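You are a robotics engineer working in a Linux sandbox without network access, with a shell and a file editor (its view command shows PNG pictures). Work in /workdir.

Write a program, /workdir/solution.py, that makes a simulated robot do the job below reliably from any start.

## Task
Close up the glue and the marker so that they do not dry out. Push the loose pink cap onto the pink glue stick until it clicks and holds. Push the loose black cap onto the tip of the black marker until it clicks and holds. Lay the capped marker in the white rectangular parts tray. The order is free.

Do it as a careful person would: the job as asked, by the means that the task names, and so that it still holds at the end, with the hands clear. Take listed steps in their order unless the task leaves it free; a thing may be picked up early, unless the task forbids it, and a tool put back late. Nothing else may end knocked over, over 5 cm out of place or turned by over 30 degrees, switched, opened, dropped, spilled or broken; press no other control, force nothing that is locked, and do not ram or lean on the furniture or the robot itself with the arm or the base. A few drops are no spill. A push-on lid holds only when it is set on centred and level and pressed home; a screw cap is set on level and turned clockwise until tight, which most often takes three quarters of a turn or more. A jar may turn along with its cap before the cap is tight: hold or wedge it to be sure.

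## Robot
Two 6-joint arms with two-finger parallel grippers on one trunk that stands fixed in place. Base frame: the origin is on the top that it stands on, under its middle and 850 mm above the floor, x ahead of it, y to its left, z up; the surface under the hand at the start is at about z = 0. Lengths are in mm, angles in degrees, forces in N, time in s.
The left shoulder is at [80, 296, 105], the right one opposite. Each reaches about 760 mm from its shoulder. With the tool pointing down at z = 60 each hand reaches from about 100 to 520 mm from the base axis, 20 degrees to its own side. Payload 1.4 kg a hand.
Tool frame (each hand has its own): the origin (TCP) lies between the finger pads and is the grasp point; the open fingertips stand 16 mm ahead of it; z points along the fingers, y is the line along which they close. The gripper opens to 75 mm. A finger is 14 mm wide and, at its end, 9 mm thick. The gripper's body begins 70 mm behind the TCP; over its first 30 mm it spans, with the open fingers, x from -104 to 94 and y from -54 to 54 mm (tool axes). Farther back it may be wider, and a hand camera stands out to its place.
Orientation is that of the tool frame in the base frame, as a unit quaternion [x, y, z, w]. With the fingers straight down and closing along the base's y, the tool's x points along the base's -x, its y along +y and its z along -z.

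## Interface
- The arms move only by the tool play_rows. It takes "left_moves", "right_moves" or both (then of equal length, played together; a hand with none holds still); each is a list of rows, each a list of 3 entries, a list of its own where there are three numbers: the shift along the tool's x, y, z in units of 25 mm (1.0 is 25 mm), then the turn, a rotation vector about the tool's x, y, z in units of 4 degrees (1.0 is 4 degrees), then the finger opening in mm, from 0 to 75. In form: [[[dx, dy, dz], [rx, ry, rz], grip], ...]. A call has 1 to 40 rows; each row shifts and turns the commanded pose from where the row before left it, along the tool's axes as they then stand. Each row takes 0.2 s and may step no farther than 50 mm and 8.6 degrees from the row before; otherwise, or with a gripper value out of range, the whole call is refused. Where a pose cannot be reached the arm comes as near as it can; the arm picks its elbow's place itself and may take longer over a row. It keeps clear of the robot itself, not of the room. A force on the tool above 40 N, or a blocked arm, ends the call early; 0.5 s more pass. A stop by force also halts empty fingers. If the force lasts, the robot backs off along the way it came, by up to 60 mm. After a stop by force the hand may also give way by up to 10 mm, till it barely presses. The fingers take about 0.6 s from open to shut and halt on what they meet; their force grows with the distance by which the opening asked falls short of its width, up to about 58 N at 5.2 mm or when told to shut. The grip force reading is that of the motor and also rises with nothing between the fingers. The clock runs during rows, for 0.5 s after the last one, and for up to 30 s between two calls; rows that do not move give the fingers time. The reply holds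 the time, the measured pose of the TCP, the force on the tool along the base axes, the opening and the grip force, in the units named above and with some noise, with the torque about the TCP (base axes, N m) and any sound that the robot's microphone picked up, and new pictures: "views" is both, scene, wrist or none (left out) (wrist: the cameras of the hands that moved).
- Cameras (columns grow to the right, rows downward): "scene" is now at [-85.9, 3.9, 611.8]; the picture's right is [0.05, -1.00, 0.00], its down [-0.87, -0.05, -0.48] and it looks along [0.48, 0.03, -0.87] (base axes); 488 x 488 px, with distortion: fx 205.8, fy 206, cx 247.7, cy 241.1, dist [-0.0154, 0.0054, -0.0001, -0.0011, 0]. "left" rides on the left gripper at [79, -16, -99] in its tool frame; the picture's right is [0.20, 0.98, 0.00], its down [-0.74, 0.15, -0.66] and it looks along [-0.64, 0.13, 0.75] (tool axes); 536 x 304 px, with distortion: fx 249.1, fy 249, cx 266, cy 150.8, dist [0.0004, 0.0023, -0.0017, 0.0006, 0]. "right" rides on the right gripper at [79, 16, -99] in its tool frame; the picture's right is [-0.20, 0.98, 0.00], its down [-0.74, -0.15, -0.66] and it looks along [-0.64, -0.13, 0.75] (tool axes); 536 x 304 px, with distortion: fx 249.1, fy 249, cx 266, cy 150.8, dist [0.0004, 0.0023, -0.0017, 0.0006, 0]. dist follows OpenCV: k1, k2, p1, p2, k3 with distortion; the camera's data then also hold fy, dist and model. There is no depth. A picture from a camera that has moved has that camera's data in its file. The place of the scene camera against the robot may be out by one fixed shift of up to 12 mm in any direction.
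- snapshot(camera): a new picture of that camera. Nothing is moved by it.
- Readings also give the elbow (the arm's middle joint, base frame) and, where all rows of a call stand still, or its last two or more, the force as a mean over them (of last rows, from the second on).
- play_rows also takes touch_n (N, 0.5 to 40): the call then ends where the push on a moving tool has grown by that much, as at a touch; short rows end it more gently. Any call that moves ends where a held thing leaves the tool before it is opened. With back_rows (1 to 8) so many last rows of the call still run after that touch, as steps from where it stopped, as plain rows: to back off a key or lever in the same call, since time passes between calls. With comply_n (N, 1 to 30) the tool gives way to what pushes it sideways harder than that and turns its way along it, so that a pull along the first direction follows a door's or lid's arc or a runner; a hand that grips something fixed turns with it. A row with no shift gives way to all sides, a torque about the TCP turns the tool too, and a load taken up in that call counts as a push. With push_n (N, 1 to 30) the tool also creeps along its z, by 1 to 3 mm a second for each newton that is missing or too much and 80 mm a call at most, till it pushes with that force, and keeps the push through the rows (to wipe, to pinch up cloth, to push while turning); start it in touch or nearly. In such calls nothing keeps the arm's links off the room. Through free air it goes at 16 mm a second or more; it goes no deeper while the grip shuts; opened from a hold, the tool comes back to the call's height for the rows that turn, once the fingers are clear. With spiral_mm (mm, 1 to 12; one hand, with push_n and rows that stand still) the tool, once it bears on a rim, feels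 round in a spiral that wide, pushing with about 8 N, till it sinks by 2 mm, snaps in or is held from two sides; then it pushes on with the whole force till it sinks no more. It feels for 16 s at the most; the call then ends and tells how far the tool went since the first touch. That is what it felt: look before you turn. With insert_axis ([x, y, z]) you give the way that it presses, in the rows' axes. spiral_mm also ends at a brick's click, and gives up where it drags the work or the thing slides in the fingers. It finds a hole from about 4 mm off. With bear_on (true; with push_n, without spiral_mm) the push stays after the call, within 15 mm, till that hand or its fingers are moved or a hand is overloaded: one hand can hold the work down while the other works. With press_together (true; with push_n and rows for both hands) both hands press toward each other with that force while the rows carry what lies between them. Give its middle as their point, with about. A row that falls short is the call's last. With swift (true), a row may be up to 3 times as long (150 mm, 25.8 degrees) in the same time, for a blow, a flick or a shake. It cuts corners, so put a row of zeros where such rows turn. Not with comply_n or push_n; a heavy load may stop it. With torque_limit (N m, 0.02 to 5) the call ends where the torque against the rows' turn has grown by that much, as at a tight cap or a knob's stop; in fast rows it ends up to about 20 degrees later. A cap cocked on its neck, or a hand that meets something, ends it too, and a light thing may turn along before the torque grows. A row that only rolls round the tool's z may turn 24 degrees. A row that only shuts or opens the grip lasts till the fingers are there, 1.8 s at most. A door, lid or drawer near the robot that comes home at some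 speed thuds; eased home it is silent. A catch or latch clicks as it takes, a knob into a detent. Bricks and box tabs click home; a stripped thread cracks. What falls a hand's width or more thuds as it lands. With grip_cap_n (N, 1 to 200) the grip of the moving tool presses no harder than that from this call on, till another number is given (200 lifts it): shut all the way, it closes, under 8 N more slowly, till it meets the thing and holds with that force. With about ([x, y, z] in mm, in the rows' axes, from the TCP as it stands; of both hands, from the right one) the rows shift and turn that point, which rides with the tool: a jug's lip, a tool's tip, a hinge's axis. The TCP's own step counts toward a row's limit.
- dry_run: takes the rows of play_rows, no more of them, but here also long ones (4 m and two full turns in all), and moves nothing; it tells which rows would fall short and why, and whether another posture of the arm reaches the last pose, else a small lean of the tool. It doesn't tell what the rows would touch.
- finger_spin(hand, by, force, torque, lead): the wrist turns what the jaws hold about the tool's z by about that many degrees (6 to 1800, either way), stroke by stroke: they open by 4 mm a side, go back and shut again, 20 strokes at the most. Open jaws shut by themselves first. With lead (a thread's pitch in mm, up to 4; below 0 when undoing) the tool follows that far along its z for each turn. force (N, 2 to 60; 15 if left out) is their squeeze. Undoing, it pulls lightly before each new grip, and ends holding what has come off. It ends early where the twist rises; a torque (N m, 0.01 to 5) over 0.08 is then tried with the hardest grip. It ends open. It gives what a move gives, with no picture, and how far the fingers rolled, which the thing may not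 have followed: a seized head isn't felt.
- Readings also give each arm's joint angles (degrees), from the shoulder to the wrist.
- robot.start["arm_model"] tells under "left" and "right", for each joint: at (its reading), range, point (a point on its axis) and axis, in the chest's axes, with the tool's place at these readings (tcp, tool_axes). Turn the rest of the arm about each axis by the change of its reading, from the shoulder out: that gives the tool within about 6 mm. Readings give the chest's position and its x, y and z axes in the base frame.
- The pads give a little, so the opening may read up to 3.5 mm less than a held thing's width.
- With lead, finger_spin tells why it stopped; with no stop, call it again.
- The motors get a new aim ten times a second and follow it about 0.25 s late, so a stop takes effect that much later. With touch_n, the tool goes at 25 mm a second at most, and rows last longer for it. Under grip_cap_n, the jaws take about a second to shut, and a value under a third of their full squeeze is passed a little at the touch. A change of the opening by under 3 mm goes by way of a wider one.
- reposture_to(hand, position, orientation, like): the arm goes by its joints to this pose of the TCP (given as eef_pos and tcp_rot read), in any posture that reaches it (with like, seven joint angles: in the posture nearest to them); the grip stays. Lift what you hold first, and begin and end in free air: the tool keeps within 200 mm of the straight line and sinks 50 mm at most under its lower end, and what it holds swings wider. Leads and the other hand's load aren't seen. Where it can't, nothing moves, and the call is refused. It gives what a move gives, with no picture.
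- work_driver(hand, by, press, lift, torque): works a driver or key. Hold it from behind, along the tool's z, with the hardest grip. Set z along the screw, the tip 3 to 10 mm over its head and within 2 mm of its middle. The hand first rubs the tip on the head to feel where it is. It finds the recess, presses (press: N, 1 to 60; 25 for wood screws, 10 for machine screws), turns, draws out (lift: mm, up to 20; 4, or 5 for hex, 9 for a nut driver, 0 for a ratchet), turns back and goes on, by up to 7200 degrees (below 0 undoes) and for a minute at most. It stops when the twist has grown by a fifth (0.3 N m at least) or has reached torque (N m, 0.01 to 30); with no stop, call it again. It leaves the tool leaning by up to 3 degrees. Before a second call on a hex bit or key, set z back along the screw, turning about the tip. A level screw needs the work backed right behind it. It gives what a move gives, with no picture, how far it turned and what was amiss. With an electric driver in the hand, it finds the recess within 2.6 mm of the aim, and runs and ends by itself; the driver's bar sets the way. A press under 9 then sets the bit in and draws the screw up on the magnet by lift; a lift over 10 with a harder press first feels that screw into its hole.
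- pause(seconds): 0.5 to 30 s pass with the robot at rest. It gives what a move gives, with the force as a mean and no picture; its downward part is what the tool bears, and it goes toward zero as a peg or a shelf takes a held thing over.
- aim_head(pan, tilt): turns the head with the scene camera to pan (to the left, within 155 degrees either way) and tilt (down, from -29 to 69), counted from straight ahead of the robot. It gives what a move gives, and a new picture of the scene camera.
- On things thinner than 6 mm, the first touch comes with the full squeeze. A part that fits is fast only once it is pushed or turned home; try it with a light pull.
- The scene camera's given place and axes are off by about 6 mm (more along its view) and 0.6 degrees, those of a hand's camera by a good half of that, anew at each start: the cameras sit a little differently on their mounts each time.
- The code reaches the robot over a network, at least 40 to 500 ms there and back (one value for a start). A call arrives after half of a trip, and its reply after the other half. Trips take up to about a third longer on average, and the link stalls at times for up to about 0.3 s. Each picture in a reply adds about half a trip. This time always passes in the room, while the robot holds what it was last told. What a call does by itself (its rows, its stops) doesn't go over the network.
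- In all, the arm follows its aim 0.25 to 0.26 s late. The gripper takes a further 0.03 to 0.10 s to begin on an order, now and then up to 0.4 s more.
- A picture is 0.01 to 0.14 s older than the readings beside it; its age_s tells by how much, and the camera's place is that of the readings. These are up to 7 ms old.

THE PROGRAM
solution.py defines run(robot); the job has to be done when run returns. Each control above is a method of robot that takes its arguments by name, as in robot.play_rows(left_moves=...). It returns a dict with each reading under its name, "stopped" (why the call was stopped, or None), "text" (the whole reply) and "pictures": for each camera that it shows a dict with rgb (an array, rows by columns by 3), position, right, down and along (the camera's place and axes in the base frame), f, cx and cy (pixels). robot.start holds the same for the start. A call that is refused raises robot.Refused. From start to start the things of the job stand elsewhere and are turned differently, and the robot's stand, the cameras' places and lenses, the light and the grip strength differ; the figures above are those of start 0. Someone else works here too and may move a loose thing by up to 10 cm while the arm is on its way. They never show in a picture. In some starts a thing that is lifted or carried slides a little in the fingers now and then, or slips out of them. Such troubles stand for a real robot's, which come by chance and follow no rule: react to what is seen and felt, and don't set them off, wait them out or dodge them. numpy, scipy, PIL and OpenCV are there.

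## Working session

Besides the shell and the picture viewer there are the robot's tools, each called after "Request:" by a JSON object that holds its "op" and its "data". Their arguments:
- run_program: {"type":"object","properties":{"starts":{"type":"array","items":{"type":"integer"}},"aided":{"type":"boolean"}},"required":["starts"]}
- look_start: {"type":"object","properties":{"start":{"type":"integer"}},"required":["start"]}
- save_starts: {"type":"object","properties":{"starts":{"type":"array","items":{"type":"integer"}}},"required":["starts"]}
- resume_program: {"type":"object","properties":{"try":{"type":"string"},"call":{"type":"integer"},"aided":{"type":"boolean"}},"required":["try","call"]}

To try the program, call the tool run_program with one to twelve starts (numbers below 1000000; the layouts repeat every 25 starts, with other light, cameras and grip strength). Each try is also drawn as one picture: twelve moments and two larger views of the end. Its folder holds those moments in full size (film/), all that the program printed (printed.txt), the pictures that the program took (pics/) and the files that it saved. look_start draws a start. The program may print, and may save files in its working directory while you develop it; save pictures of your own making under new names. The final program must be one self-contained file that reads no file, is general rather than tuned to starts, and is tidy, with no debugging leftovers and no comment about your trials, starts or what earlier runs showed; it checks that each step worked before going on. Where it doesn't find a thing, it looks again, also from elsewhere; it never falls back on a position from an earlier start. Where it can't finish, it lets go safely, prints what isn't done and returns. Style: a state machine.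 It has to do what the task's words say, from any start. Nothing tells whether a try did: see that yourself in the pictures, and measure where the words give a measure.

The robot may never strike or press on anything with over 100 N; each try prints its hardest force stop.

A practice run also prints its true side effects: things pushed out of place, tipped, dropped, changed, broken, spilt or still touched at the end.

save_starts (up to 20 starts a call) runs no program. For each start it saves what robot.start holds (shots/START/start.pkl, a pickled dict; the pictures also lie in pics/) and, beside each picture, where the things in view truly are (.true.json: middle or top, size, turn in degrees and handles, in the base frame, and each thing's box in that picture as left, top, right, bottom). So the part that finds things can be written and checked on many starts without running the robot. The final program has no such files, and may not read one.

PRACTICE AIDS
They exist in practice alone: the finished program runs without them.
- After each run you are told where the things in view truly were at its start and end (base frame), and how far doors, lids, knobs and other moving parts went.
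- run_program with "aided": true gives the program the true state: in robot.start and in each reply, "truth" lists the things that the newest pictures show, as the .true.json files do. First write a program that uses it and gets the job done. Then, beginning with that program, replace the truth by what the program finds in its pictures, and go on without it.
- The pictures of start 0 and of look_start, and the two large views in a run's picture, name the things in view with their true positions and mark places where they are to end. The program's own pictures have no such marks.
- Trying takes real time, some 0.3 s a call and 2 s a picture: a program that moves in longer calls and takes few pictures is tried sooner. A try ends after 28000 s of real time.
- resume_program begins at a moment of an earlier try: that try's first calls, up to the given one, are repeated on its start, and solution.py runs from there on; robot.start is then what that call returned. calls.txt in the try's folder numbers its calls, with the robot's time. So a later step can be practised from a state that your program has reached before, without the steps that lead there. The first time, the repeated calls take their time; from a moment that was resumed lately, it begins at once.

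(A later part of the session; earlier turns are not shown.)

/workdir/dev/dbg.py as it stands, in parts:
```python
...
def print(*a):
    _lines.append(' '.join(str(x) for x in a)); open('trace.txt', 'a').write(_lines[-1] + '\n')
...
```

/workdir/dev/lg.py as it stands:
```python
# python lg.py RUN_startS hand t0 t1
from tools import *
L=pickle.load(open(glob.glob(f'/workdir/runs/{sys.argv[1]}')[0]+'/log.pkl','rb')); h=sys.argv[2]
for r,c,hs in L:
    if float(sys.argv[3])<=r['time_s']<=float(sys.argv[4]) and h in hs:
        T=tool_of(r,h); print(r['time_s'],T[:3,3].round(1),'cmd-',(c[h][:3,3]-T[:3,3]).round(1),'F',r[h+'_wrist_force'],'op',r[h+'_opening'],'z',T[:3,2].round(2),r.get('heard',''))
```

View /tmp/a.png

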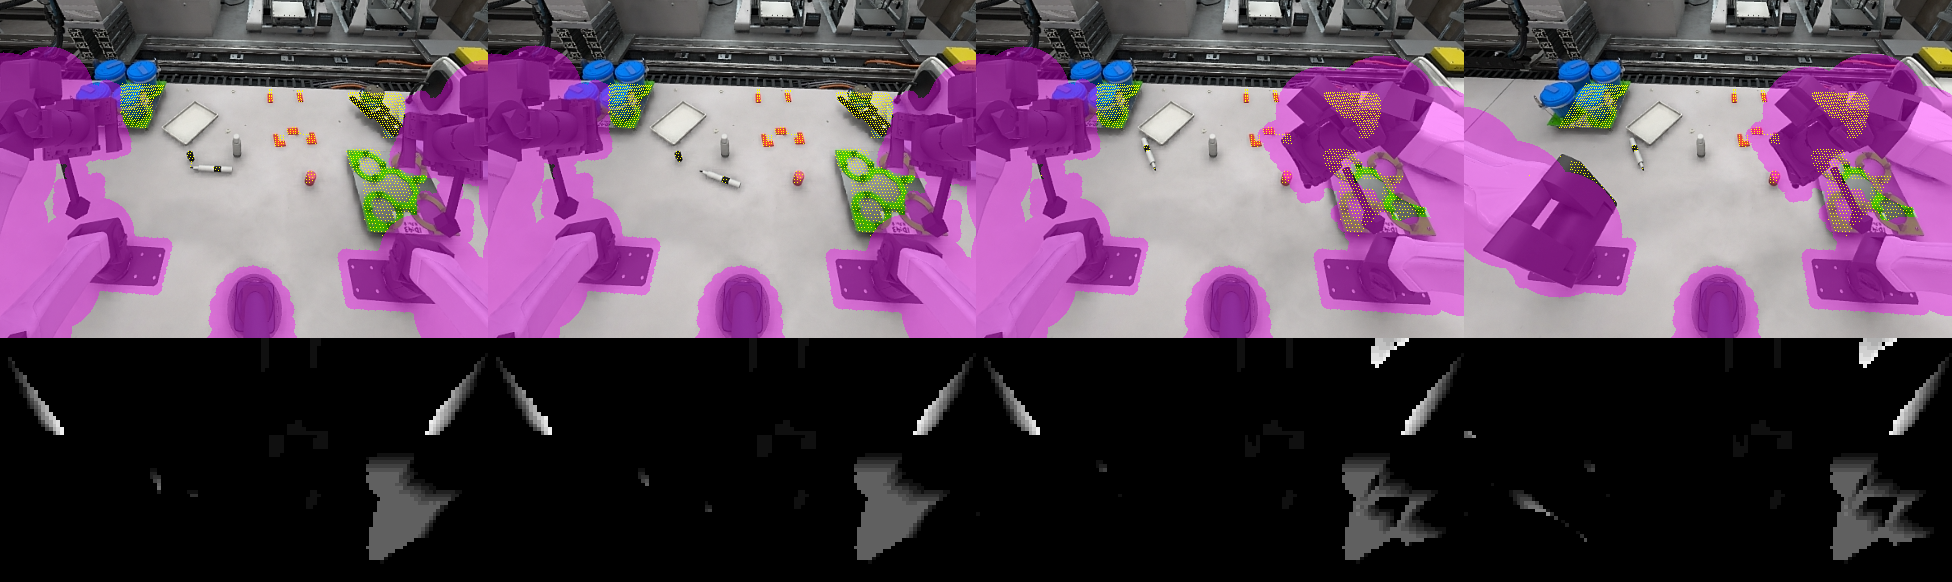

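```bash
cd /workdir/dev; python tr.py 036 88; echo ------; python tr.py 036 94; echo -----; python tr.py 036 89; echo ----; python tr.py 036 95
```

```text
PREPARE <s pc1.02(279,-146) bc1.01(329,192) gs0.81(288,-6) mk0.80(296,127 ax-0.0,1.0)> | plan 0.93 mk l s94 | plan 1.0 bc r s29
PICK | !! mk is not where it was expected #6 RECOVER <s mk0.72(334,57 ax0.2,1.0)> | plan 0.2 mk l s103 | plan 1.0 bc r s29 | plan -2.48 mk r s72 | plan 1.0 bc l s29 | anyhow 0.76 mk l s113 | anyhow 0.45 mk r s-79
PICK #10
SET_DOWN | plan 0.91 [188. 131. 19.] tilt 92.0 s113 | ! 102.9 row 1 (left hand): the force on the tool passed its limit at 42 N (the r | !! a move ended early (row 1 (left hand): the force on the tool passed its limit RECOVER <s>
SET_DOWN | plan 0.91 [170. 104. 20.] tilt 88.0 s113 | ! 150.3 row 1 (left hand): the force on the tool passed its limit at 43 N (the r | !! a move ended early (row 1 (left hand): the force on the tool passed its limit RECOVER <s>
SET_DOWN | plan 0.92 [368. 85. 19.] tilt 92.0 s113 RECOVER <s mk0.72(396,83 ax-1.0,0.1)> | plan 0.92 mk l s96 | plan 1.0 bc r s30
PICK #14 | plan 1.0 bc r s29
PICK #18
MEET | plan 0.73 [([292.,220.,91.]),([234.,153.,165.])] [31,95] #20 SLIDE_ON #29 PRESS | ! 326.3 [snap] #31
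LAY | plan 0.86 [566. 111. 28.] | spare 5.3 #40 | plan 1.0 pc r s26
PICK #44
MEET | plan 1.0 [([195.,43.,139.]),([285.,-8.,162.])] [30] #45 SLIDE_ON #57 PRESS | ! 502.8 [snap] #58 RECOVER <s CG1.02(294,-3) CM0.77(591,122 ax-0.9,-0.3)> | end DONE t519
------

PREPARE <s pc0.95(276,-134) bc0.88(324,198) mk0.75(290,133 ax0.0,1.0) gs0.63(312,-175)> | plan 0.93 mk l s94 | plan 1.0 bc r s29
PICK | !! mk is not where it was expected #6 RECOVER <s mk0.72(292,186 ax0.0,1.0)> | plan -0.08 mk l s100 | plan 0.61 bc r s33 | plan -2.63 mk r s72 | plan 0.86 bc l s30 | anyhow 0.61 mk l s119 | anyhow 0.85 mk r s-75
PICK #20
SET_DOWN | plan 0.94 [204. 28. 21.] tilt 92.0 s-56 RECOVER <s mk0.83(180,84 ax-0.5,0.9)> | plan 0.94 mk l s93 | plan 1.0 bc r s29
PICK #24 | plan 1.0 bc r s29
PICK #29
MEET | plan 0.79 [([292.,220.,126.]),([202.,146.,145.])] [31,93] #33 SLIDE_ON #46 PRESS | ! 277.5 [snap] #47
LAY | plan 0.89 [394. 59. 28.] | spare 7.7 #50 | plan 0.78 pc r s35
PICK #54
MEET | plan 1.0 [([ 225.,-113.,141.]),([ 310.,-178.,160.])] [39] | !! pc is not seen from both sides #68 RECOVER | !! the right hand has no free way RECOVER <s CM0.72(417,57 ax-1.0,-0.2)>
MEET | plan 0.99 [([350.,-73.,144.]),([ 309.,-185.,161.])] [39] #69 SLIDE_ON #75 PRESS | ! 517.3 [snap] #76 RECOVER <s CG0.94(319,-177)> | end DONE t535
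-----

PREPARE <s bc0.93(339,152) pc0.91(288,-181) gs0.75(232,-87) mk0.69(305,88 ax0.0,1.0)> | plan 0.93 mk l s94 | plan 1.0 bc r s30
PICK | !! mk is not where it was expected #6 RECOVER <s mk0.69(298,33 ax0.0,1.0)> | plan 0.76 mk l s95 | plan 1.0 bc r s29
PICK #10 | plan 1.0 bc r s29
PICK #15
MEET | plan 0.98 [([294.,123.,88.]),([189.,89.,126.])] [31,94] #17 SLIDE_ON #48 PRESS | ! 250.4 [snap] #49
LAY | plan 0.9 [579. 96. 28.] | spare 8.2 #52 | plan 1.0 pc r s26
PICK #56
MEET | plan 1.0 [([135.,-18.,137.]),([229.,-91.,162.])] [30] #60 SLIDE_ON #65 PRESS | ! 395.8 [snap] #66 RECOVER <s CG0.99(233,-89) CM0.80(593,87 ax-0.2,1.0)> | end DONE t417
----

PREPARE <s bc0.92(339,155) pc0.87(287,-181) mk0.76(304,90 ax0.0,1.0) gs0.71(295,-235)> | plan 0.93 mk l s94 | plan 1.0 bc r s29
PICK #3 | plan 1.0 bc r s29
PICK #8
MEET | plan 1.0 [([322.,116.,146.]),([206.,109.,136.])] [31,94] #11 SLIDE_ON #16 PRESS | ! 153.6 [snap] #17
LAY | plan 0.88 [561. 32. 27.] | spare 8.3 #23 | plan 0.4 pc r s31
PICK #27
MEET | plan 1.0 [([ 225.,-153.,143.]),([ 294.,-237.,160.])] [33] #44 SLIDE_ON #61 PRESS | ! 445.2 [snap] #62 RECOVER <s CG0.91(302,-235) CM0.76(561,25 ax0.6,0.8)> | end DONE t465
```

View /workdir/runs/036_start88/film.png

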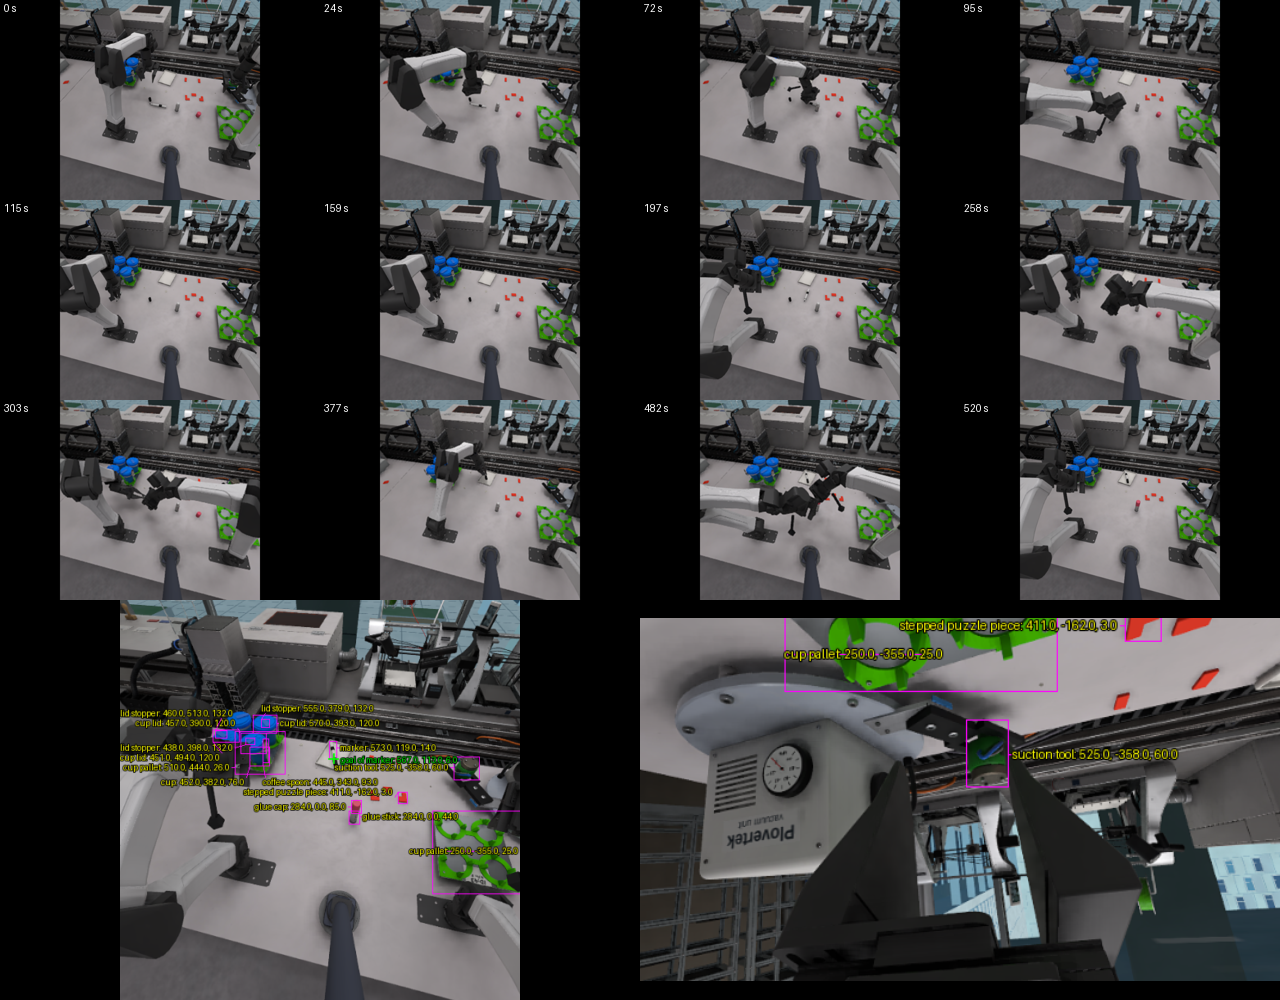

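```bash
cd /workdir/dev; python lg.py 036_start88 left 88 106 | cut -c1-170; echo; python lg.py 036_start88 left 135 153| cut -c1-170; grep -n "passed its limit" ../runs/036_start88/trace.txt | cut -c1-400; sed -n 80,100p dbg.py; grep -n "lower" ../runs/036_start88/trace.txt | head
```

```text
89.6 [173.9 138.3  50.6] cmd- [-0.2 -0.5  0.2] F [3.1, -1.5, 0.8] op 14.1 z [ 0.39 -0.18 -0.9 ] 
90.7 [188.5 131.8  42.3] cmd- [-1.  -1.  -0.5] F [-1.1, 0.0, 1.4] op 14.1 z [ 0.41 -0.18 -0.89] 
91.5 [188.3 131.6  34.4] cmd- [-0.8 -0.8 -0.6] F [-1.3, -0.9, 1.4] op 14.1 z [ 0.41 -0.18 -0.89] 
92.4 [188.2 131.9  32.9] cmd- [-0.7 -1.1 -1.1] F [-0.2, 0.3, 0.6] op 14.1 z [ 0.41 -0.18 -0.9 ] 
93.2 [188.2 131.7  30.9] cmd- [-0.7 -0.9 -1.1] F [0.3, 0.3, 0.5] op 14.1 z [ 0.41 -0.18 -0.9 ] 
94.1 [188.1 131.5  28.4] cmd- [-0.6 -0.7 -0.6] F [-1.4, 0.9, 1.6] op 14.1 z [ 0.41 -0.18 -0.9 ] 
95.0 [188.  131.6  26.1] cmd- [-0.5 -0.8 -0.3] F [-0.2, -0.6, 2.2] op 14.1 z [ 0.41 -0.18 -0.9 ] 
95.8 [187.8 131.8  24.5] cmd- [-0.3 -1.  -0.7] F [-1.3, -0.2, 2.2] op 14.1 z [ 0.41 -0.18 -0.9 ] 
96.7 [187.8 131.8  22.7] cmd- [-0.3 -1.  -0.9] F [-0.4, 0.6, 2.3] op 14.1 z [ 0.41 -0.18 -0.9 ] 
97.5 [187.8 131.8  21. ] cmd- [-0.3 -1.  -1.2] F [-0.7, -0.1, 4.1] op 14.1 z [ 0.41 -0.18 -0.9 ] 
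98.4 [187.9 131.8  20.4] cmd- [-0.4 -1.  -2.6] F [-1.5, 1.1, 12.3] op 14.1 z [ 0.41 -0.18 -0.9 ] 
99.2 [188.4 131.4  18.5] cmd- [-0.9 -0.6 -2.7] F [-1.6, 1.0, 14.7] op 14.1 z [ 0.41 -0.19 -0.89] 
100.1 [187.9 131.1  17.1] cmd- [-0.4 -0.3 -3.3] F [-1.8, 2.5, 19.7] op 14.1 z [ 0.41 -0.18 -0.9 ] 
101.0 [188.3 131.6  16.6] cmd- [-0.8 -0.8 -4.8] F [-4.4, 4.0, 28.5] op 14.1 z [ 0.41 -0.18 -0.9 ] 
101.8 [187.4 132.5  15.2] cmd- [ 0.1 -1.7 -5.4] F [-4.3, 5.7, 30.5] op 14.1 z [ 0.4  -0.18 -0.9 ] 
102.9 [188.9 131.3  18. ] cmd- [0. 0. 0.] F [-1.5, 1.9, 13.9] op 14.1 z [ 0.41 -0.19 -0.89] 
105.0 [113.8 165.7  99.1] cmd- [ 1.5 -0.5  3.7] F [1.7, 1.4, -2.4] op 14.1 z [ 0.39 -0.18 -0.9 ] 

136.1 [167.8 119.5  48. ] cmd- [ 2.6 -2.9  5. ] F [1.8, 0.6, -0.4] op 14.1 z [-0.03 -0.36 -0.93] 
137.1 [169.7 104.3  43.1] cmd- [ 2.5 -3.5  4.6] F [-1.6, 3.4, -0.9] op 14.1 z [-0.03 -0.37 -0.93] 
138.0 [169.5 103.4  36.4] cmd- [ 2.7 -2.6  3.3] F [0.1, 1.4, 1.1] op 14.1 z [-0.02 -0.37 -0.93] 
138.9 [169.8 103.3  33.9] cmd- [ 2.4 -2.5  3.8] F [-0.1, 1.0, 1.5] op 14.1 z [-0.02 -0.37 -0.93] 
139.7 [169.1 104.   31.8] cmd- [ 3.1 -3.2  3.9] F [1.4, -1.6, 0.7] op 14.1 z [-0.03 -0.37 -0.93] 
140.6 [169.7 103.4  29.8] cmd- [ 2.5 -2.6  3.9] F [0.0, 0.3, 1.1] op 14.1 z [-0.02 -0.37 -0.93] 
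141.4 [170.  103.2  28.4] cmd- [ 2.2 -2.4  3.3] F [0.4, 0.0, 2.1] op 14.1 z [-0.02 -0.37 -0.93] 
142.3 [170.4 103.5  26.2] cmd- [ 1.8 -2.7  3.5] F [0.3, -0.5, 3.0] op 14.1 z [-0.02 -0.37 -0.93] 
143.1 [170.2 103.2  24.8] cmd- [ 2.  -2.4  2.9] F [-0.2, 0.7, 5.1] op 14.1 z [-0.02 -0.37 -0.93] 
144.0 [169.9 103.   23. ] cmd- [ 2.3 -2.2  2.7] F [-0.4, 1.9, 7.0] op 14.2 z [-0.02 -0.37 -0.93] 
144.9 [170.5 102.6  20.6] cmd- [ 1.7 -1.8  3.1] F [-1.0, 1.5, 6.7] op 14.1 z [-0.03 -0.37 -0.93] 
145.7 [170.4 102.8  19.3] cmd- [ 1.8 -2.   2.4] F [0.9, -0.1, 10.5] op 14.2 z [-0.02 -0.37 -0.93] 
146.6 [170.1 102.4  18.9] cmd- [ 2.1 -1.6  0.8] F [-1.1, 3.2, 18.1] op 14.2 z [-0.03 -0.37 -0.93] 
147.4 [169.5 103.1  17.6] cmd- [ 2.7 -2.3  0.1] F [-1.2, 3.8, 22.8] op 14.2 z [-0.02 -0.37 -0.93] 
148.3 [169.8 103.9  16.6] cmd- [ 2.4 -3.1 -0.9] F [-1.5, 3.3, 26.4] op 14.2 z [-0.03 -0.37 -0.93] 
149.2 [168.4 105.2  14.7] cmd- [ 3.8 -4.4 -1. ] F [-1.5, 4.7, 32.1] op 14.2 z [-0.03 -0.36 -0.93] 
150.3 [169.8 103.   18.6] cmd- [0. 0. 0.] F [-1.0, 3.0, 17.2] op 14.2 z [-0.02 -0.37 -0.93] 
152.3 [173.5 178.3 105.4] cmd- [ 0.9 -1.7  4.5] F [-0.7, -0.5, -2.7] op 14.2 z [-0.02 -0.35 -0.94] 
35:  ! 102.9 stopped in row 1 (left hand): the force on the tool passed its limit at 42 N (the readings are from after the stop); the commanded pose is now the measured one []
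36:SET_DOWN: a move ended early (stopped in row 1 (left hand): the force on the tool passed its limit at 42 N (the readings are from after the stop); the commanded pose is now the measured one)
43:  ! 150.3 stopped in row 1 (left hand): the force on the tool passed its limit at 43 N (the readings are from after the stop); the commanded pose is now the measured one []
44:SET_DOWN: a move ended early (stopped in row 1 (left hand): the force on the tool passed its limit at 43 N (the readings are from after the stop); the commanded pose is now the measured one)
def _lower_logged(self, hand, depth):
    n, z = len(LOG), self.tool(hand)[2, 3]; _lower(self, hand, depth)
    for r, _, _ in LOG[n:]:
        print('  lower', round(z - r[hand + '_eef_pos'][2], 1), r[hand + '_wrist_force'][2]); z = r[hand + '_eef_pos'][2]
Rig.lower = _lower_logged
import builtins
_lines = []
def print(*a):
    _lines.append(' '.join(str(x) for x in a)); open('trace.txt', 'a').write(_lines[-1] + '\n')
_run = run
def run(robot):
    try: _run(robot)
    except SystemExit: print('end TIME')
    finally:
        builtins.print(' | '.join(l[:45] for l in _lines if not l.startswith((' ', 'mount')) and not l.isupper())[-400:])
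30:  lower 1.8 -0.3
31:  lower 2.2 1.6
51:  lower 2.1 0.7
52:  lower 1.8 1.9
53:  lower 1.7 1.7
54:  lower 2.3 1.7
55:  lower 2.2 1.3
56:  lower 2.0 1.1
57:  lower 1.9 0.7
58:  lower 0.7 6.3
```

```bash
cd /workdir/dev; cat > t71.py <<'E'
import glob,re,numpy as np
seqs=[]
for f in sorted(glob.glob('/workdir/runs/0[23]*/trace.txt')):
    cur=[];st=''
    for l in open(f):
        if l.strip().isupper(): st=l.strip()
        if l.startswith('  lower'):
            p=l.split()
            if len(p)==3: cur.append((float(p[1]),float(p[2])))
        elif cur: seqs.append((f.split('/')[-2],st0,cur)); cur=[]
        st0=st
for s in ('PICK','LAY','SET_DOWN'):
    S=[c for r,t,c in seqs if t==s]; print(s,len(S))
    mx=np.array([max(f for _,f in c) for c in S]); f0=np.array([c[0][1] for c in S])
    print(' first',np.percentile(f0,[0,5,50,95,100]),'max',np.percentile(mx,[0,5,50,75,90,95,100]))
for r,t,c in seqs:
    if t=='SET_DOWN': print(r,' '.join('%.0f/%.0f'%x for x in c[-11:]))
E
python t71.py | cut -c1-130 | (head -6; tail -45)
```

```text
PICK 402
 first [-2.    -0.3    1.     2.495 22.2  ] max [-1.    0.4   1.5   1.9   2.59  5.28 24.4 ]
LAY 79
 first [-1.   -0.41  1.    4.1   7.  ] max [-0.5   0.4   1.8   4.05  5.12  6.12 11.  ]
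SET_DOWN 85
 first [-0.7  -0.06  1.6   7.44  8.5 ] max [ 2.6   4.52 10.1  11.7  17.36 18.68 27.  ]
```

```bash
cd /workdir/dev; python t71.py | cut -c1-130 | tail -42; cat >> t71.py <<'E'
print('big picks')
for r,t,c in seqs:
    if t!='SET_DOWN' and max(f for _,f in c)>7: print(r,t,' '.join('%.1f/%.0f'%x for x in c[-11:]))
E
python t71.py | sed -n '/big picks/,$p'
```

```text
026_start30 2/1 2/1 2/1 2/2 2/1 1/1 1/2 2/1 1/7 0/11
026_start31 2/1 2/1 2/2 1/3 1/8 0/13
026_start31 2/1 1/2 0/5 0/7
027_start34 2/0 2/1 1/0 2/0 1/5 2/4 3/4 2/6 0/11 1/19 -0/18
027_start34 2/-1 1/1 2/1 3/2 2/3 0/11 0/18 -0/7
027_start34 2/0 2/1 3/1 1/1 1/1 3/2 0/1 1/4 0/7 1/7 -0/6
027_start35 2/2 2/2 2/2 2/1 2/0 2/1 2/1 2/4 0/6 0/8 -0/2
027_start35 2/2 3/1 2/1 2/1 3/-0 1/2 1/6 0/8 1/11 -0/6
027_start35 2/2 1/2 0/7 0/10 -0/3
027_start38 1/7 2/5 2/6 2/5 2/6 2/6 2/5 2/6 0/12 0/19 -0/13
027_start45 2/1 1/3 1/12 0/17 2/20 0/21 1/24 1/24 1/27 0/27 -0/21
028_start46 2/2 2/2 2/2 1/4 2/6 2/5 1/6 2/6 1/11 0/16 -0/12
028_start47 3/1 1/1 3/1 2/1 1/2 2/2 0/8 0/11 -0/6
029_start70 2/1 2/2 3/2 2/2 2/1 2/2 2/1 2/4 0/11 0/14 -0/7
029_start72 2/1 2/1 2/2 2/2 2/2 2/2 1/2 2/3 0/7 -0/10 -1/1
029_start72 2/2 1/1 3/1 2/2 2/2 2/0 2/1 1/7 0/16 -0/10
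029_start72 2/1 2/2 2/1 2/2 2/2 1/1 2/-0 2/2 0/3 1/5 -0/1
029_start73 2/1 2/2 2/2 3/1 2/2 1/2 1/8 0/13 0/18 -0/11
029_start77 2/0 2/1 2/2 1/4 2/4 2/5 1/4 2/10 0/14 0/22 -0/16
029_start78 2/1 2/1 2/1 2/2 1/4 1/5 2/7 1/10 0/14 0/18 -0/14
029_start78 2/1 2/1 2/1 1/6 1/9 1/11 2/10 1/10 2/10 1/12 1/14
030_start52 1/5 0/7 0/3
030_start52 0/8 1/12 -0/8
030_start52 1/6 0/10 -1/5
030_start52 0/8 0/9 -0/4
030_start52 0/7 0/8 -0/3
030_start52 0/5 0/10 -0/8
030_start52 1/8 0/6 -1/8
030_start52 0/8 1/10 0/12 -0/7
030_start52 0/6 0/9 -0/4
030_start52 1/4 0/9 -0/2
030_start52 0/4 1/11 -0/5
030_start55 2/1 2/1 2/2 3/1 1/1 2/1 1/4 1/7 1/10 -1/6
030_start56 2/2 2/0 1/0 2/1 2/0 1/2 2/1 1/6 0/12 1/21 -0/13
030_start56 2/0 0/3 0/5 -0/3
030_start57 2/1 3/1 2/3 2/-0 2/1 2/2 2/2 2/7 0/8 1/9 -0/7
030_start59 2/5 2/4 3/5 2/4 2/5 2/5 2/5 1/10 0/14 -0/10
030_start60 1/6 0/11 -0/5
030_start60 2/2 2/2 1/3 0/6 -0/3
030_start60 3/1 1/1 2/0 2/1 2/6 1/8 0/11 -0/8
036_start88 2/1 2/2 2/2 2/2 2/1 2/1 2/1 1/6 0/11 -1/6
036_start94 2/1 1/1 3/1 2/3 0/4 2/4 0/6 2/8 0/14 0/17 -0/13
big picks
025_start23 PICK 1.5/7 3.1/8
025_start23 PICK 1.6/9 3.1/9
026_start27 PICK 0.4/8 0.4/14
026_start27 PICK 0.5/13 0.3/16
026_start27 PICK 0.6/13 0.4/17
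026_start27 PICK 0.3/22 0.2/24
026_start27 PICK 0.3/9 0.3/12
026_start31 PICK 0.6/4 0.5/10
026_start31 PICK 1.1/2 1.5/9
027_start33 PICK 0.4/6 0.3/7 -0.4/4
027_start34 PICK 0.8/5 0.4/8 -0.5/4
027_start34 PICK 0.5/4 1.0/8
028_start43 LAY 0.7/4 0.4/9 -0.6/6
030_start52 PICK 0.1/11 0.9/12 -0.4/9
030_start57 PICK 0.6/2 1.0/5 0.3/7 0.6/11 -0.3/6
030_start60 PICK 0.9/9 1.4/16
036_start90 LAY 0.5/7 0.4/11 -0.4/5
```

```bash
cd /workdir/dev; python tr.py 036 94 54 70 v | cut -c1-2500; cat rf.py; echo; python tr.py 036 95 27 62 v | cut -c1-3000
```

```text
 | #54 r0:91/42
MEET | plan 1.0 [([ 225.,-113.,141.]),([ 310.,-178.,160.])] [39] | #55 r0:76/35 l1:85/145 r1:42/54 l0:10/4 | #56 r0:76/35 l1:85/145 r1:42/54 l0:10/4 | M[133.2 11.3 26.7] | #57 r0:82/37 l1:85/145 r1:44/52 l0:58/15 | #58 r0:82/37 l1:85/145 r1:44/52 l0:58/15 | M[112.6 33.1 7.5] | #59 r0:93/28 l1:84/143 r1:39/39 l0:00/0 | #60 r0:93/28 l1:84/143 r1:39/39 l0:00/0 | M[80.3 22.1 5.7] | #61 r0:91/39 l1:88/126 r1:39/34 l0:11/4 | #62 r0:91/39 l1:88/126 r1:39/34 l0:11/4 | M[87.6 4.1 1.5] | #63 r0:80/36 l1:90/138 r1:38/34 l0:17/7 | #64 r0:80/36 l1:90/138 r1:38/34 l0:17/7 | M[88.4 3.8 3.4] | #65 r0:70/23 l1:92/142 r1:40/36 l0:00/0 | #66 r0:70/23 l1:92/142 r1:40/36 l0:00/0 | M[86.4 8.2 3.3] | #67 r0:74/34 l1:84/143 r1:50/52 l0:10/4 | #68 r0:74/34 l1:84/143 r1:50/52 l0:10/4 | M[99.9 23.2 2.5] | !! pc is not seen from both sides RECOVER | !! the right hand has no free way RECOVER <s CM0.72(417,57 ax-1.0,-0.2)>
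MEET | plan 0.99 [([350.,-73.,144.]),([ 309.,-185.,161.])] [39] | #69 r0:89/40 l1:85/155 r1:69/29 l0:98/50 | M[135.5 4.7 3.2] SLIDE_ON | #70 r0:78/36 l1:86/156 r1:93/91 l0:98/48 | M[101.8 3.3 3. ]
# refit: python rf.py RUN n n n [d=doubt]  -> /tmp/a.png
from tools import *
run=glob.glob(f'/workdir/runs/{sys.argv[1]}*')[0]; k={}; ims=[]
for a in sys.argv[2:]:
    if a=="full": k["full"]=1; continue
    if a.startswith('d='): k['doubt']=float(a[2:]); continue
    d=loadfit(f'{run}/fit{int(a):03d}.pkl'); F=refit(d,**k)
    o=' '.join('%s%d:%.2f/%d'%(h[0],t,s,F.count[h,t]) for (h,t),s in F.support.items())+' '+' '.join('%s%s'%(h[0],e.round(1)) for h,e in F.errors.items())
    if len(F.views)==2: c,b=F.placed[:2]; o+=f' mouth {carry(inverse(b.pose),c.point(0)).round(1)} {angle_between(c.axis,b.axis):.1f}'
    print(a,o)
    for v in range(len(F.views)):
        im=drawfit(F,v,*((1,(536,304)) if k.get("full") else (2,(230,200)))); cv2.putText(im,f'{a} {F.views[v].hand}',(3,14),0,.5,(0,255,255)); ims.append(im)
while len(ims)%3 and len(ims)>3: ims.append(0*ims[0])
cv2.imwrite('/tmp/a.png',np.vstack([np.hstack(ims[i:i+3]) for i in range(0,len(ims),3)]))

 | #27 r0:70/32
MEET | plan 1.0 [([ 225.,-153.,143.]),([ 294.,-237.,160.])] [33] | #28 r0:65/30 l1:89/144 r1:28/49 l0:27/14 | #29 r0:48/30 | #30 r0:42/26 | #31 r0:91/42 | #32 r0:93/42 | #33 r0:96/44 | #34 r0:96/44 | #35 r0:93/43 | #36 r0:47/24 | #37 r0:56/28 | #38 r0:96/43 l1:87/141 r1:28/48 l0:22/10 | M[135.8 21.3 27. ] | #39 r0:80/37 l1:82/131 r1:33/51 l0:12/5 | #40 r0:80/37 l1:82/131 r1:33/51 l0:12/5 | M[112.2 20.2 18.3] | #41 r0:80/37 l1:84/135 r1:37/40 l0:25/10 | #42 r0:80/37 l1:84/135 r1:37/40 l0:25/10 | M[95.9 11. 11.2] | #43 r0:78/36 l1:86/138 r1:91/69 l0:65/26 | #44 r0:78/36 l1:86/138 r1:91/69 l0:65/26 | M[102.1 15.6 2.1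] SLIDE_ON | #45 r0:91/43 l1:81/129 r1:90/95 l0:49/20 | #46 r0:89/42 l1:81/129 r1:91/94 l0:54/22 | M[101.1 1.6 1.1] | #47 r0:87/40 l1:86/135 r1:91/89 l0:1.00/40 | M[92.8 0.5 0.7] c91.1/0.9 | #48 r0:77/36 l1:86/129 r1:89/85 l0:89/34 | M[91.1 0.6 1. ] c89.4/0.7 c88.6/1.3 c88.5/1.2 c88.1/2.9 c88.0/2.5 | #49 r0:87/39 l1:93/136 r1:88/81 l0:1.00/38 | M[88.9 2. 0.2] | #50 r0:76/35 l1:84/122 r1:90/80 l0:1.00/39 | M[89.5 5.5 1.3] | #51 r0:85/39 l1:84/136 r1:92/90 l0:1.00/38 | M[94. 0.4 0.8] c92.3/1.0 | #52 r0:87/39 l1:86/132 r1:93/90 l0:1.00/40 | M[92.2 0.4 0.5] c90.7/1.5 c89.0/1.8 c88.3/3.2 c88.2/2.8 c88.3/3.4 | #53 r0:89/40 l1:90/126 r1:89/72 l0:1.00/38 | M[89. 1.6 3.1] | #54 r0:73/32 l1:92/135 r1:90/81 l0:1.00/38 | M[89.7 2.7 4.1] | #55 r0:84/38 l1:89/140 r1:91/89 l0:1.00/38 | M[92.6 0.6 0.5] | #56 r0:84/37 l1:87/137 r1:90/87 l0:1.00/40 | M[92.7 0.4 0.4] c92.3/1.4 c89.7/0.9 c88.8/1.7 c88.7/2.2 c89.1/1.0 c88.5/1.6 c88.1/3.1 | #57 r0:89/40 l1:92/134 r1:89/82 l0:1.00/39 | M[89.3 1.5 1.1] | #58 r0:76/35 l1:90/139 r1:91/89 l0:88/35 | M[91.9 0.6 0.7] | #59 r0:82/37 l1:89/138 r1:92/91 l0:89/34 | M[92.1 0.5 1. ] c90.9/2.1 c89.1/0.7 c89.1/0.9 c89.1/1.6 c89.3/0.2 c87.3/1.9 c85.1/3.2 c82.1/0.4 | #60 r0:82/36 l1:90/112 r1:88/74 l0:1.00/39 | M[81.9 0.3 1.2] c79.4/1.2 c77.8/0.7 c75.9/0.5 c74.4/0.7 c72.2/0.9 c70.4/0.3 | #61 r0:84/37 l1:93/102 r1:93/76 l0:95/35 | M[69.8 0.5 0.9] PRESS | pressFalse | ! 445.2 [snap] | pressTrue | pressTrue | #62 r0:82/36 l1:96/101 r1:95/82 l0:97/35 | M[67. 0.3 0.2] RECOVER <s CG0.91(302,-235) CM0.76(561,25 ax0.6,0.8)> | end DONE t465
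```

```bash
cd /workdir/dev; python rf.py 036_start94 full 55 57 59 | cut -c1-200; cat ../src/35_fit.py
```

```text
55 r0:0.76/35 l1:0.85/145 r1:0.42/54 l0:0.10/4 l[  5.4   9.2 -12.9   2.3  -1.2  -0.6] r[  9.3  -1.4   0.3 -21.4  15.7   2.2] mouth [ -5.  -10.2 133.2] 26.7
57 r0:0.82/37 l1:0.85/145 r1:0.44/52 l0:0.58/15 l[ -0.1  17.8 -15.9   0.1  -3.9  -0.8] r[-21.5 -15.   -1.3  -6.3   2.7   2.5] mouth [-28.3  17.2 112.6] 7.5
59 r0:0.93/28 l1:0.84/143 r1:0.39/39 l0:0.00/0 l[  7.1   4.  -13.2   2.3  -1.    1.9] r[ -6.8  -1.1 -23.1  -8.5  -2.7  -0.6] mouth [21.1 -6.4 80.3] 5.7
# ---------------------------------------------------------------- fitting things to pictures

ARM_DOUBT = np.array([10.0, 10.0, 7.0, 2.5, 2.5, 2.5])
ON_TABLE = np.array([5.0, 5.0, 0.3, 0.3, 0.3, 10.0])
IN_HAND = np.array([3.0, 0.6, 3.0, 1.0, 6.0, 1.0])


def erred(tool, error):
    """The true pose of a tool that is off its reading by a shift and a turn."""
    return frame(turn(error[3:]) @ tool[:3, :3], tool[:3, 3] + error[:3])


class Thing:
    """A shape with its pose: in the tool frame of the hand that holds it, or in the base frame."""

    def __init__(self, shape, pose, hand=None):
        self.shape, self.pose, self.hand = shape, pose, hand

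    @property
    def axis(self):
        return self.pose[..., :3, 2]

    @property
    def upright(self):
        return np.all(np.abs(self.axis[..., 2]) > 0.7)

    def point(self, height):
        return self.pose[..., :3, 3] + times(height, self.axis)

    @property
    def middle(self):
        return self.point(self.shape.length / 2)

    def matches(self, other):
        return (self.shape is other.shape and self.upright == other.upright
                and norm(self.middle - other.middle) < 25)

    def surface(self):
        return carry(self.pose, self.shape.surface())

    def distance(self, points):
        return self.shape.distance(carry(inverse(self.pose), points))

    def flipped(self):
        return Thing(self.shape, axis_frame(-self.axis, self.point(self.shape.length)), self.hand)

    def corrected(self, x):
        pivot = np.zeros(3) if self.hand else self.middle
        return Thing(self.shape, shifted(swung(self.pose, turn(x[3:]), pivot), x[:3]), self.hand)


def lying(shape, middle, yaw, incline=0.0):
    axis = about(Z, yaw) @ about(-Y, incline) @ X
    return Thing(shape, axis_frame(axis, middle - shape.length / 2 * axis, Z))


class Fit:
    """Poses of things and of the hands that see them, fitted together to the edges in the views.

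    doubt is how far (mm) the things may lie from where they are expected, and errors how far
    each hand was last found from its reading. Afterwards tools are the true tool poses, things
    the corrected things, placed the same in the base frame, and support[hand, i] the share of
    thing i's visible outline that this hand's view bears out.
    """

    def __init__(self, views, things, doubt, errors, others=()):
        self.views, self.given, self.others = views, things, others
        self.sigma = np.concatenate([ARM_DOUBT] * len(views)
                                    + [IN_HAND if t.hand else ON_TABLE for t in things])
        x = np.concatenate([errors[view.hand] for view in views] + [np.zeros(6)] * len(things))
        pairs = list(itertools.product(range(len(views)), range(len(things))))
        pairs.sort(key=lambda pair: (things[pair[1]].hand != views[pair[0]].hand,
                                     -things[pair[1]].shape.length))
        self.found, start = {}, x
        for rough, (v, t) in itertools.product((doubt, 12, 5) if doubt > 12 else (doubt,), pairs):
            own = things[t].hand == views[v].hand
            self._gather(x, v, t, doubt=min(rough, 10) if own else rough)
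            for tolerance in (rough + 3, 3):
                x = refine(self._misfit, x, self.sigma, 0.1 * self._weights(), tolerance, start)
        for near in (4, 2.5, 1.5, 1.5):
            for v, t in pairs:
                self._gather(x, v, t, near=near)
            x = refine(self._misfit, x, self.sigma, 3.0 * self._weights(), near / 3)
        self.errors = {view.hand: x[6 * v:6 * v + 6] for v, view in enumerate(views)}
        self.tools, self.things, self.placed = self._unpack(x)
        self.support, self.count, self.poor = {}, {}, set()
        for (v, t), (points, edges, normals, weights) in self.found.items():
            pixels = views[v].project(carry(self.placed[t].pose, points), self._eye(self.tools, v))
            good = (np.abs(((pixels - edges) * normals).sum(1)) < 1.1) & (weights > 0.2)
            self.support[views[v].hand, t] = good.sum() / max(len(good), 1)
            self.count[views[v].hand, t] = int(good.sum())
            wanted = 0.85 if things[t].shape is TRAY and doubt > 10 else 0.66
            if len(good) > 20 and good.mean() < wanted:
                self.poor.add((views[v].hand, t))

    def sees(self, hand, i):
        return self.support[hand, i] > 0.52 and self.count[hand, i] >= 12

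    def merit(self):
        return sum(self.count[pair] * support for pair, support in self.support.items())

    def hollowness(self, height):
        """How much lighter than its middle a cap's end is all round; None if it is not seen."""
        view, cap, eye = self.views[0], self.placed[0], self._eye(self.tools, 0)
        tone = view.even[..., 0] - (cap.shape is GLUE_CAP) * view.even[..., 1]

        def ring(radius, slide=0.0):
            return carry(cap.pose, radius * heading(np.arange(0, 360, 10.0)) + (height + slide) * Z)

        def contrast(slide):
            rim, core = (sample(tone, view.project(ring(radius, slide), eye))
                         for radius in (cap.shape.radius - 1.3, cap.shape.radius / 3))
            return np.percentile(rim, 15) / max(np.median(core), 0.01)

        edge = ring(cap.shape.radius + 1)
        hidden = self._hidden(self.tools, self.placed, 0, 0, edge)
        if hidden.any() or not view.inside(view.project(edge, eye)).all():
            return None
        return max(map(contrast, np.arange(-4, 4.1, 0.5)))

    def _hidden(self, tools, placed, v, t, points):
        """Which points of thing t the fingers or other things hide in view v."""
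        eye, hidden = self._eye(tools, v)[:3, 3], np.zeros(len(points), bool)
        for other in placed[:t] + placed[t + 1:] + list(self.others):
            back = inverse(other.pose)
            hidden |= other.shape.hides(carry(back, eye), carry(back, points), -0.3)
        for holder in self.views:
            back = inverse(tools[holder.hand])
            hidden |= fingers_hide(holder.opening, carry(back, eye), carry(back, points))
        return hidden

    def _unpack(self, x):
        blocks = x.reshape(-1, 6)
        tools = {view.hand: erred(view.tool, block) for view, block in zip(self.views, blocks)}
        things = [t.corrected(b) for t, b in zip(self.given, blocks[len(self.views):])]
        placed = [Thing(t.shape, tools[t.hand] @ t.pose) if t.hand else t for t in things]
        return tools, things, placed

    def _eye(self, tools, v):
        return tools[self.views[v].hand] @ self.views[v].mount

    def _gather(self, x, v, t, near=0.0, doubt=0.0):
        """Pair the visible outline of thing t with places in view v, as a whole or edge by edge."""
        tools, _, placed = self._unpack(x)
        view, eye, pose = self.views[v], self._eye(tools, v), placed[t].pose
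        local_eye = carry(inverse(pose), eye[:3, 3])
        points, tangents, outward, looks = placed[t].shape.outline(local_eye)
        world = carry(pose, points)
        pixels, normals = view.normals(world, tangents @ pose[:3, :3].T,
                                       outward @ pose[:3, :3].T, eye)
        hidden = placed[t].shape.hides(local_eye, points, -0.2)
        hidden |= self._hidden(tools, placed, v, t, world)
        share = doubt / np.median(norm(world - eye[:3, 3]))
        reach = int(min(3 + share * view.focus[0], 80))
        keep = ~hidden & view.inside(pixels, 6 - reach)
        points, pixels, normals, looks = points[keep], pixels[keep], normals[keep], looks[keep]
        if len(points) < 4:
            self.found[v, t] = (points, pixels, normals, np.zeros(len(points)))
        elif doubt:
            swing = 2 + doubt / (8 if placed[t].upright or placed[t].hand else 2)
            edges, score = match_outline(view, pixels, normals, looks, reach, swing,
                                         min(0.7 * share, 0.2))
            seen = view.inside(edges)
            self.found[v, t] = (points, edges, normals, 1.0 * seen * (score > 3 + seen.sum() / 8))
        else:
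            shift, contrast = find_edges(view, pixels, normals, looks, near)
            floor = np.where(np.isin(looks, (PLAIN, LIGHT)), 0.05, 0.12)
            self.found[v, t] = (points, pixels + normals * shift[:, None], normals,
                                np.clip(contrast, 0, None) ** 2 / (contrast ** 2 + floor ** 2))

    def _weights(self):
        return np.concatenate([found[3] for found in self.found.values()])

    def _misfit(self, x):
        tools, _, placed = self._unpack(x)
        return np.concatenate([
            ((self.views[v].project(carry(placed[t].pose, points), self._eye(tools, v)) - edges)
             * normals).sum(1) for (v, t), (points, edges, normals, _) in self.found.items()])


def find_load(view, load):
    """Where a thing is that has slid in the fingers of the hand whose view this is."""
    fits = [Fit([view], [load.corrected(np.r_[0, 0, 0, pivot * Y])], 10, {view.hand: np.zeros(6)})
            for pivot in range(-48, 49, 12)]
    return max(fits, key=Fit.merit).things[0]


def find_posture(view, shape, place):
    """How a thing stands or lies that is near a place on the table."""
    postures = [Thing(shape, offset(place))]
    postures += [lying(shape, place + shape.radius * Z, yaw) for yaw in range(0, 180, 30)]
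    return max((Fit([view], [posture], 40, {view.hand: np.zeros(6)}) for posture in postures),
               key=Fit.merit).things[0]


def best_fit(views, things, doubt, errors, others):
    """A Fit or, where that is poor, the best of several from other starts."""
    fit = Fit(views, things, doubt, errors, others)
    things = list(things)
    for view, (i, thing) in itertools.product(views, enumerate(things)):
        if thing.hand == view.hand and (view.hand, i) in fit.poor:
            things[i] = find_load(view, thing)
    starts = [(0 * X, max(doubt, 20))]
    if len(views) == 1:
        starts += [(0 * X, 2 * doubt)] * (doubt > 20)
        starts += [(10 * way, max(doubt, 20)) for way in (X, -X, Y, -Y)]
    for nudge, doubt in starts:
        if fit.poor:
            nudged = {hand: error + np.r_[nudge, 0, 0, 0] for hand, error in errors.items()}
            fit = max(fit, Fit(views, things, doubt, nudged, others), key=Fit.merit)
    return fit


def fingers_hide(opening, eye, points, grow=1.0):
    """Which of the points the fingers hide from eye; all in the tool frame."""
    share = np.linspace(0, 1, 60) ** 1.5
    x, y, z = np.moveaxis(points[:, None] + share[:, None] * (eye - points)[:, None], -1, 0)
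    out = np.abs(y) - opening / 2
    finger = ((z < 18 + grow) & (z > -65) & (x < 7 + grow) & (x > -8 - grow + 0.7 * (z - 18))
              & (out > 0.5 - grow) & (out < np.interp(z, (-50, -11, 18), (25, 7.6, 3)) + grow))
    body = (z <= -58) & (z > -170) & (x < 10) & (x > -100) & (np.abs(y) < 56)
    return (finger | body).any(1)
```

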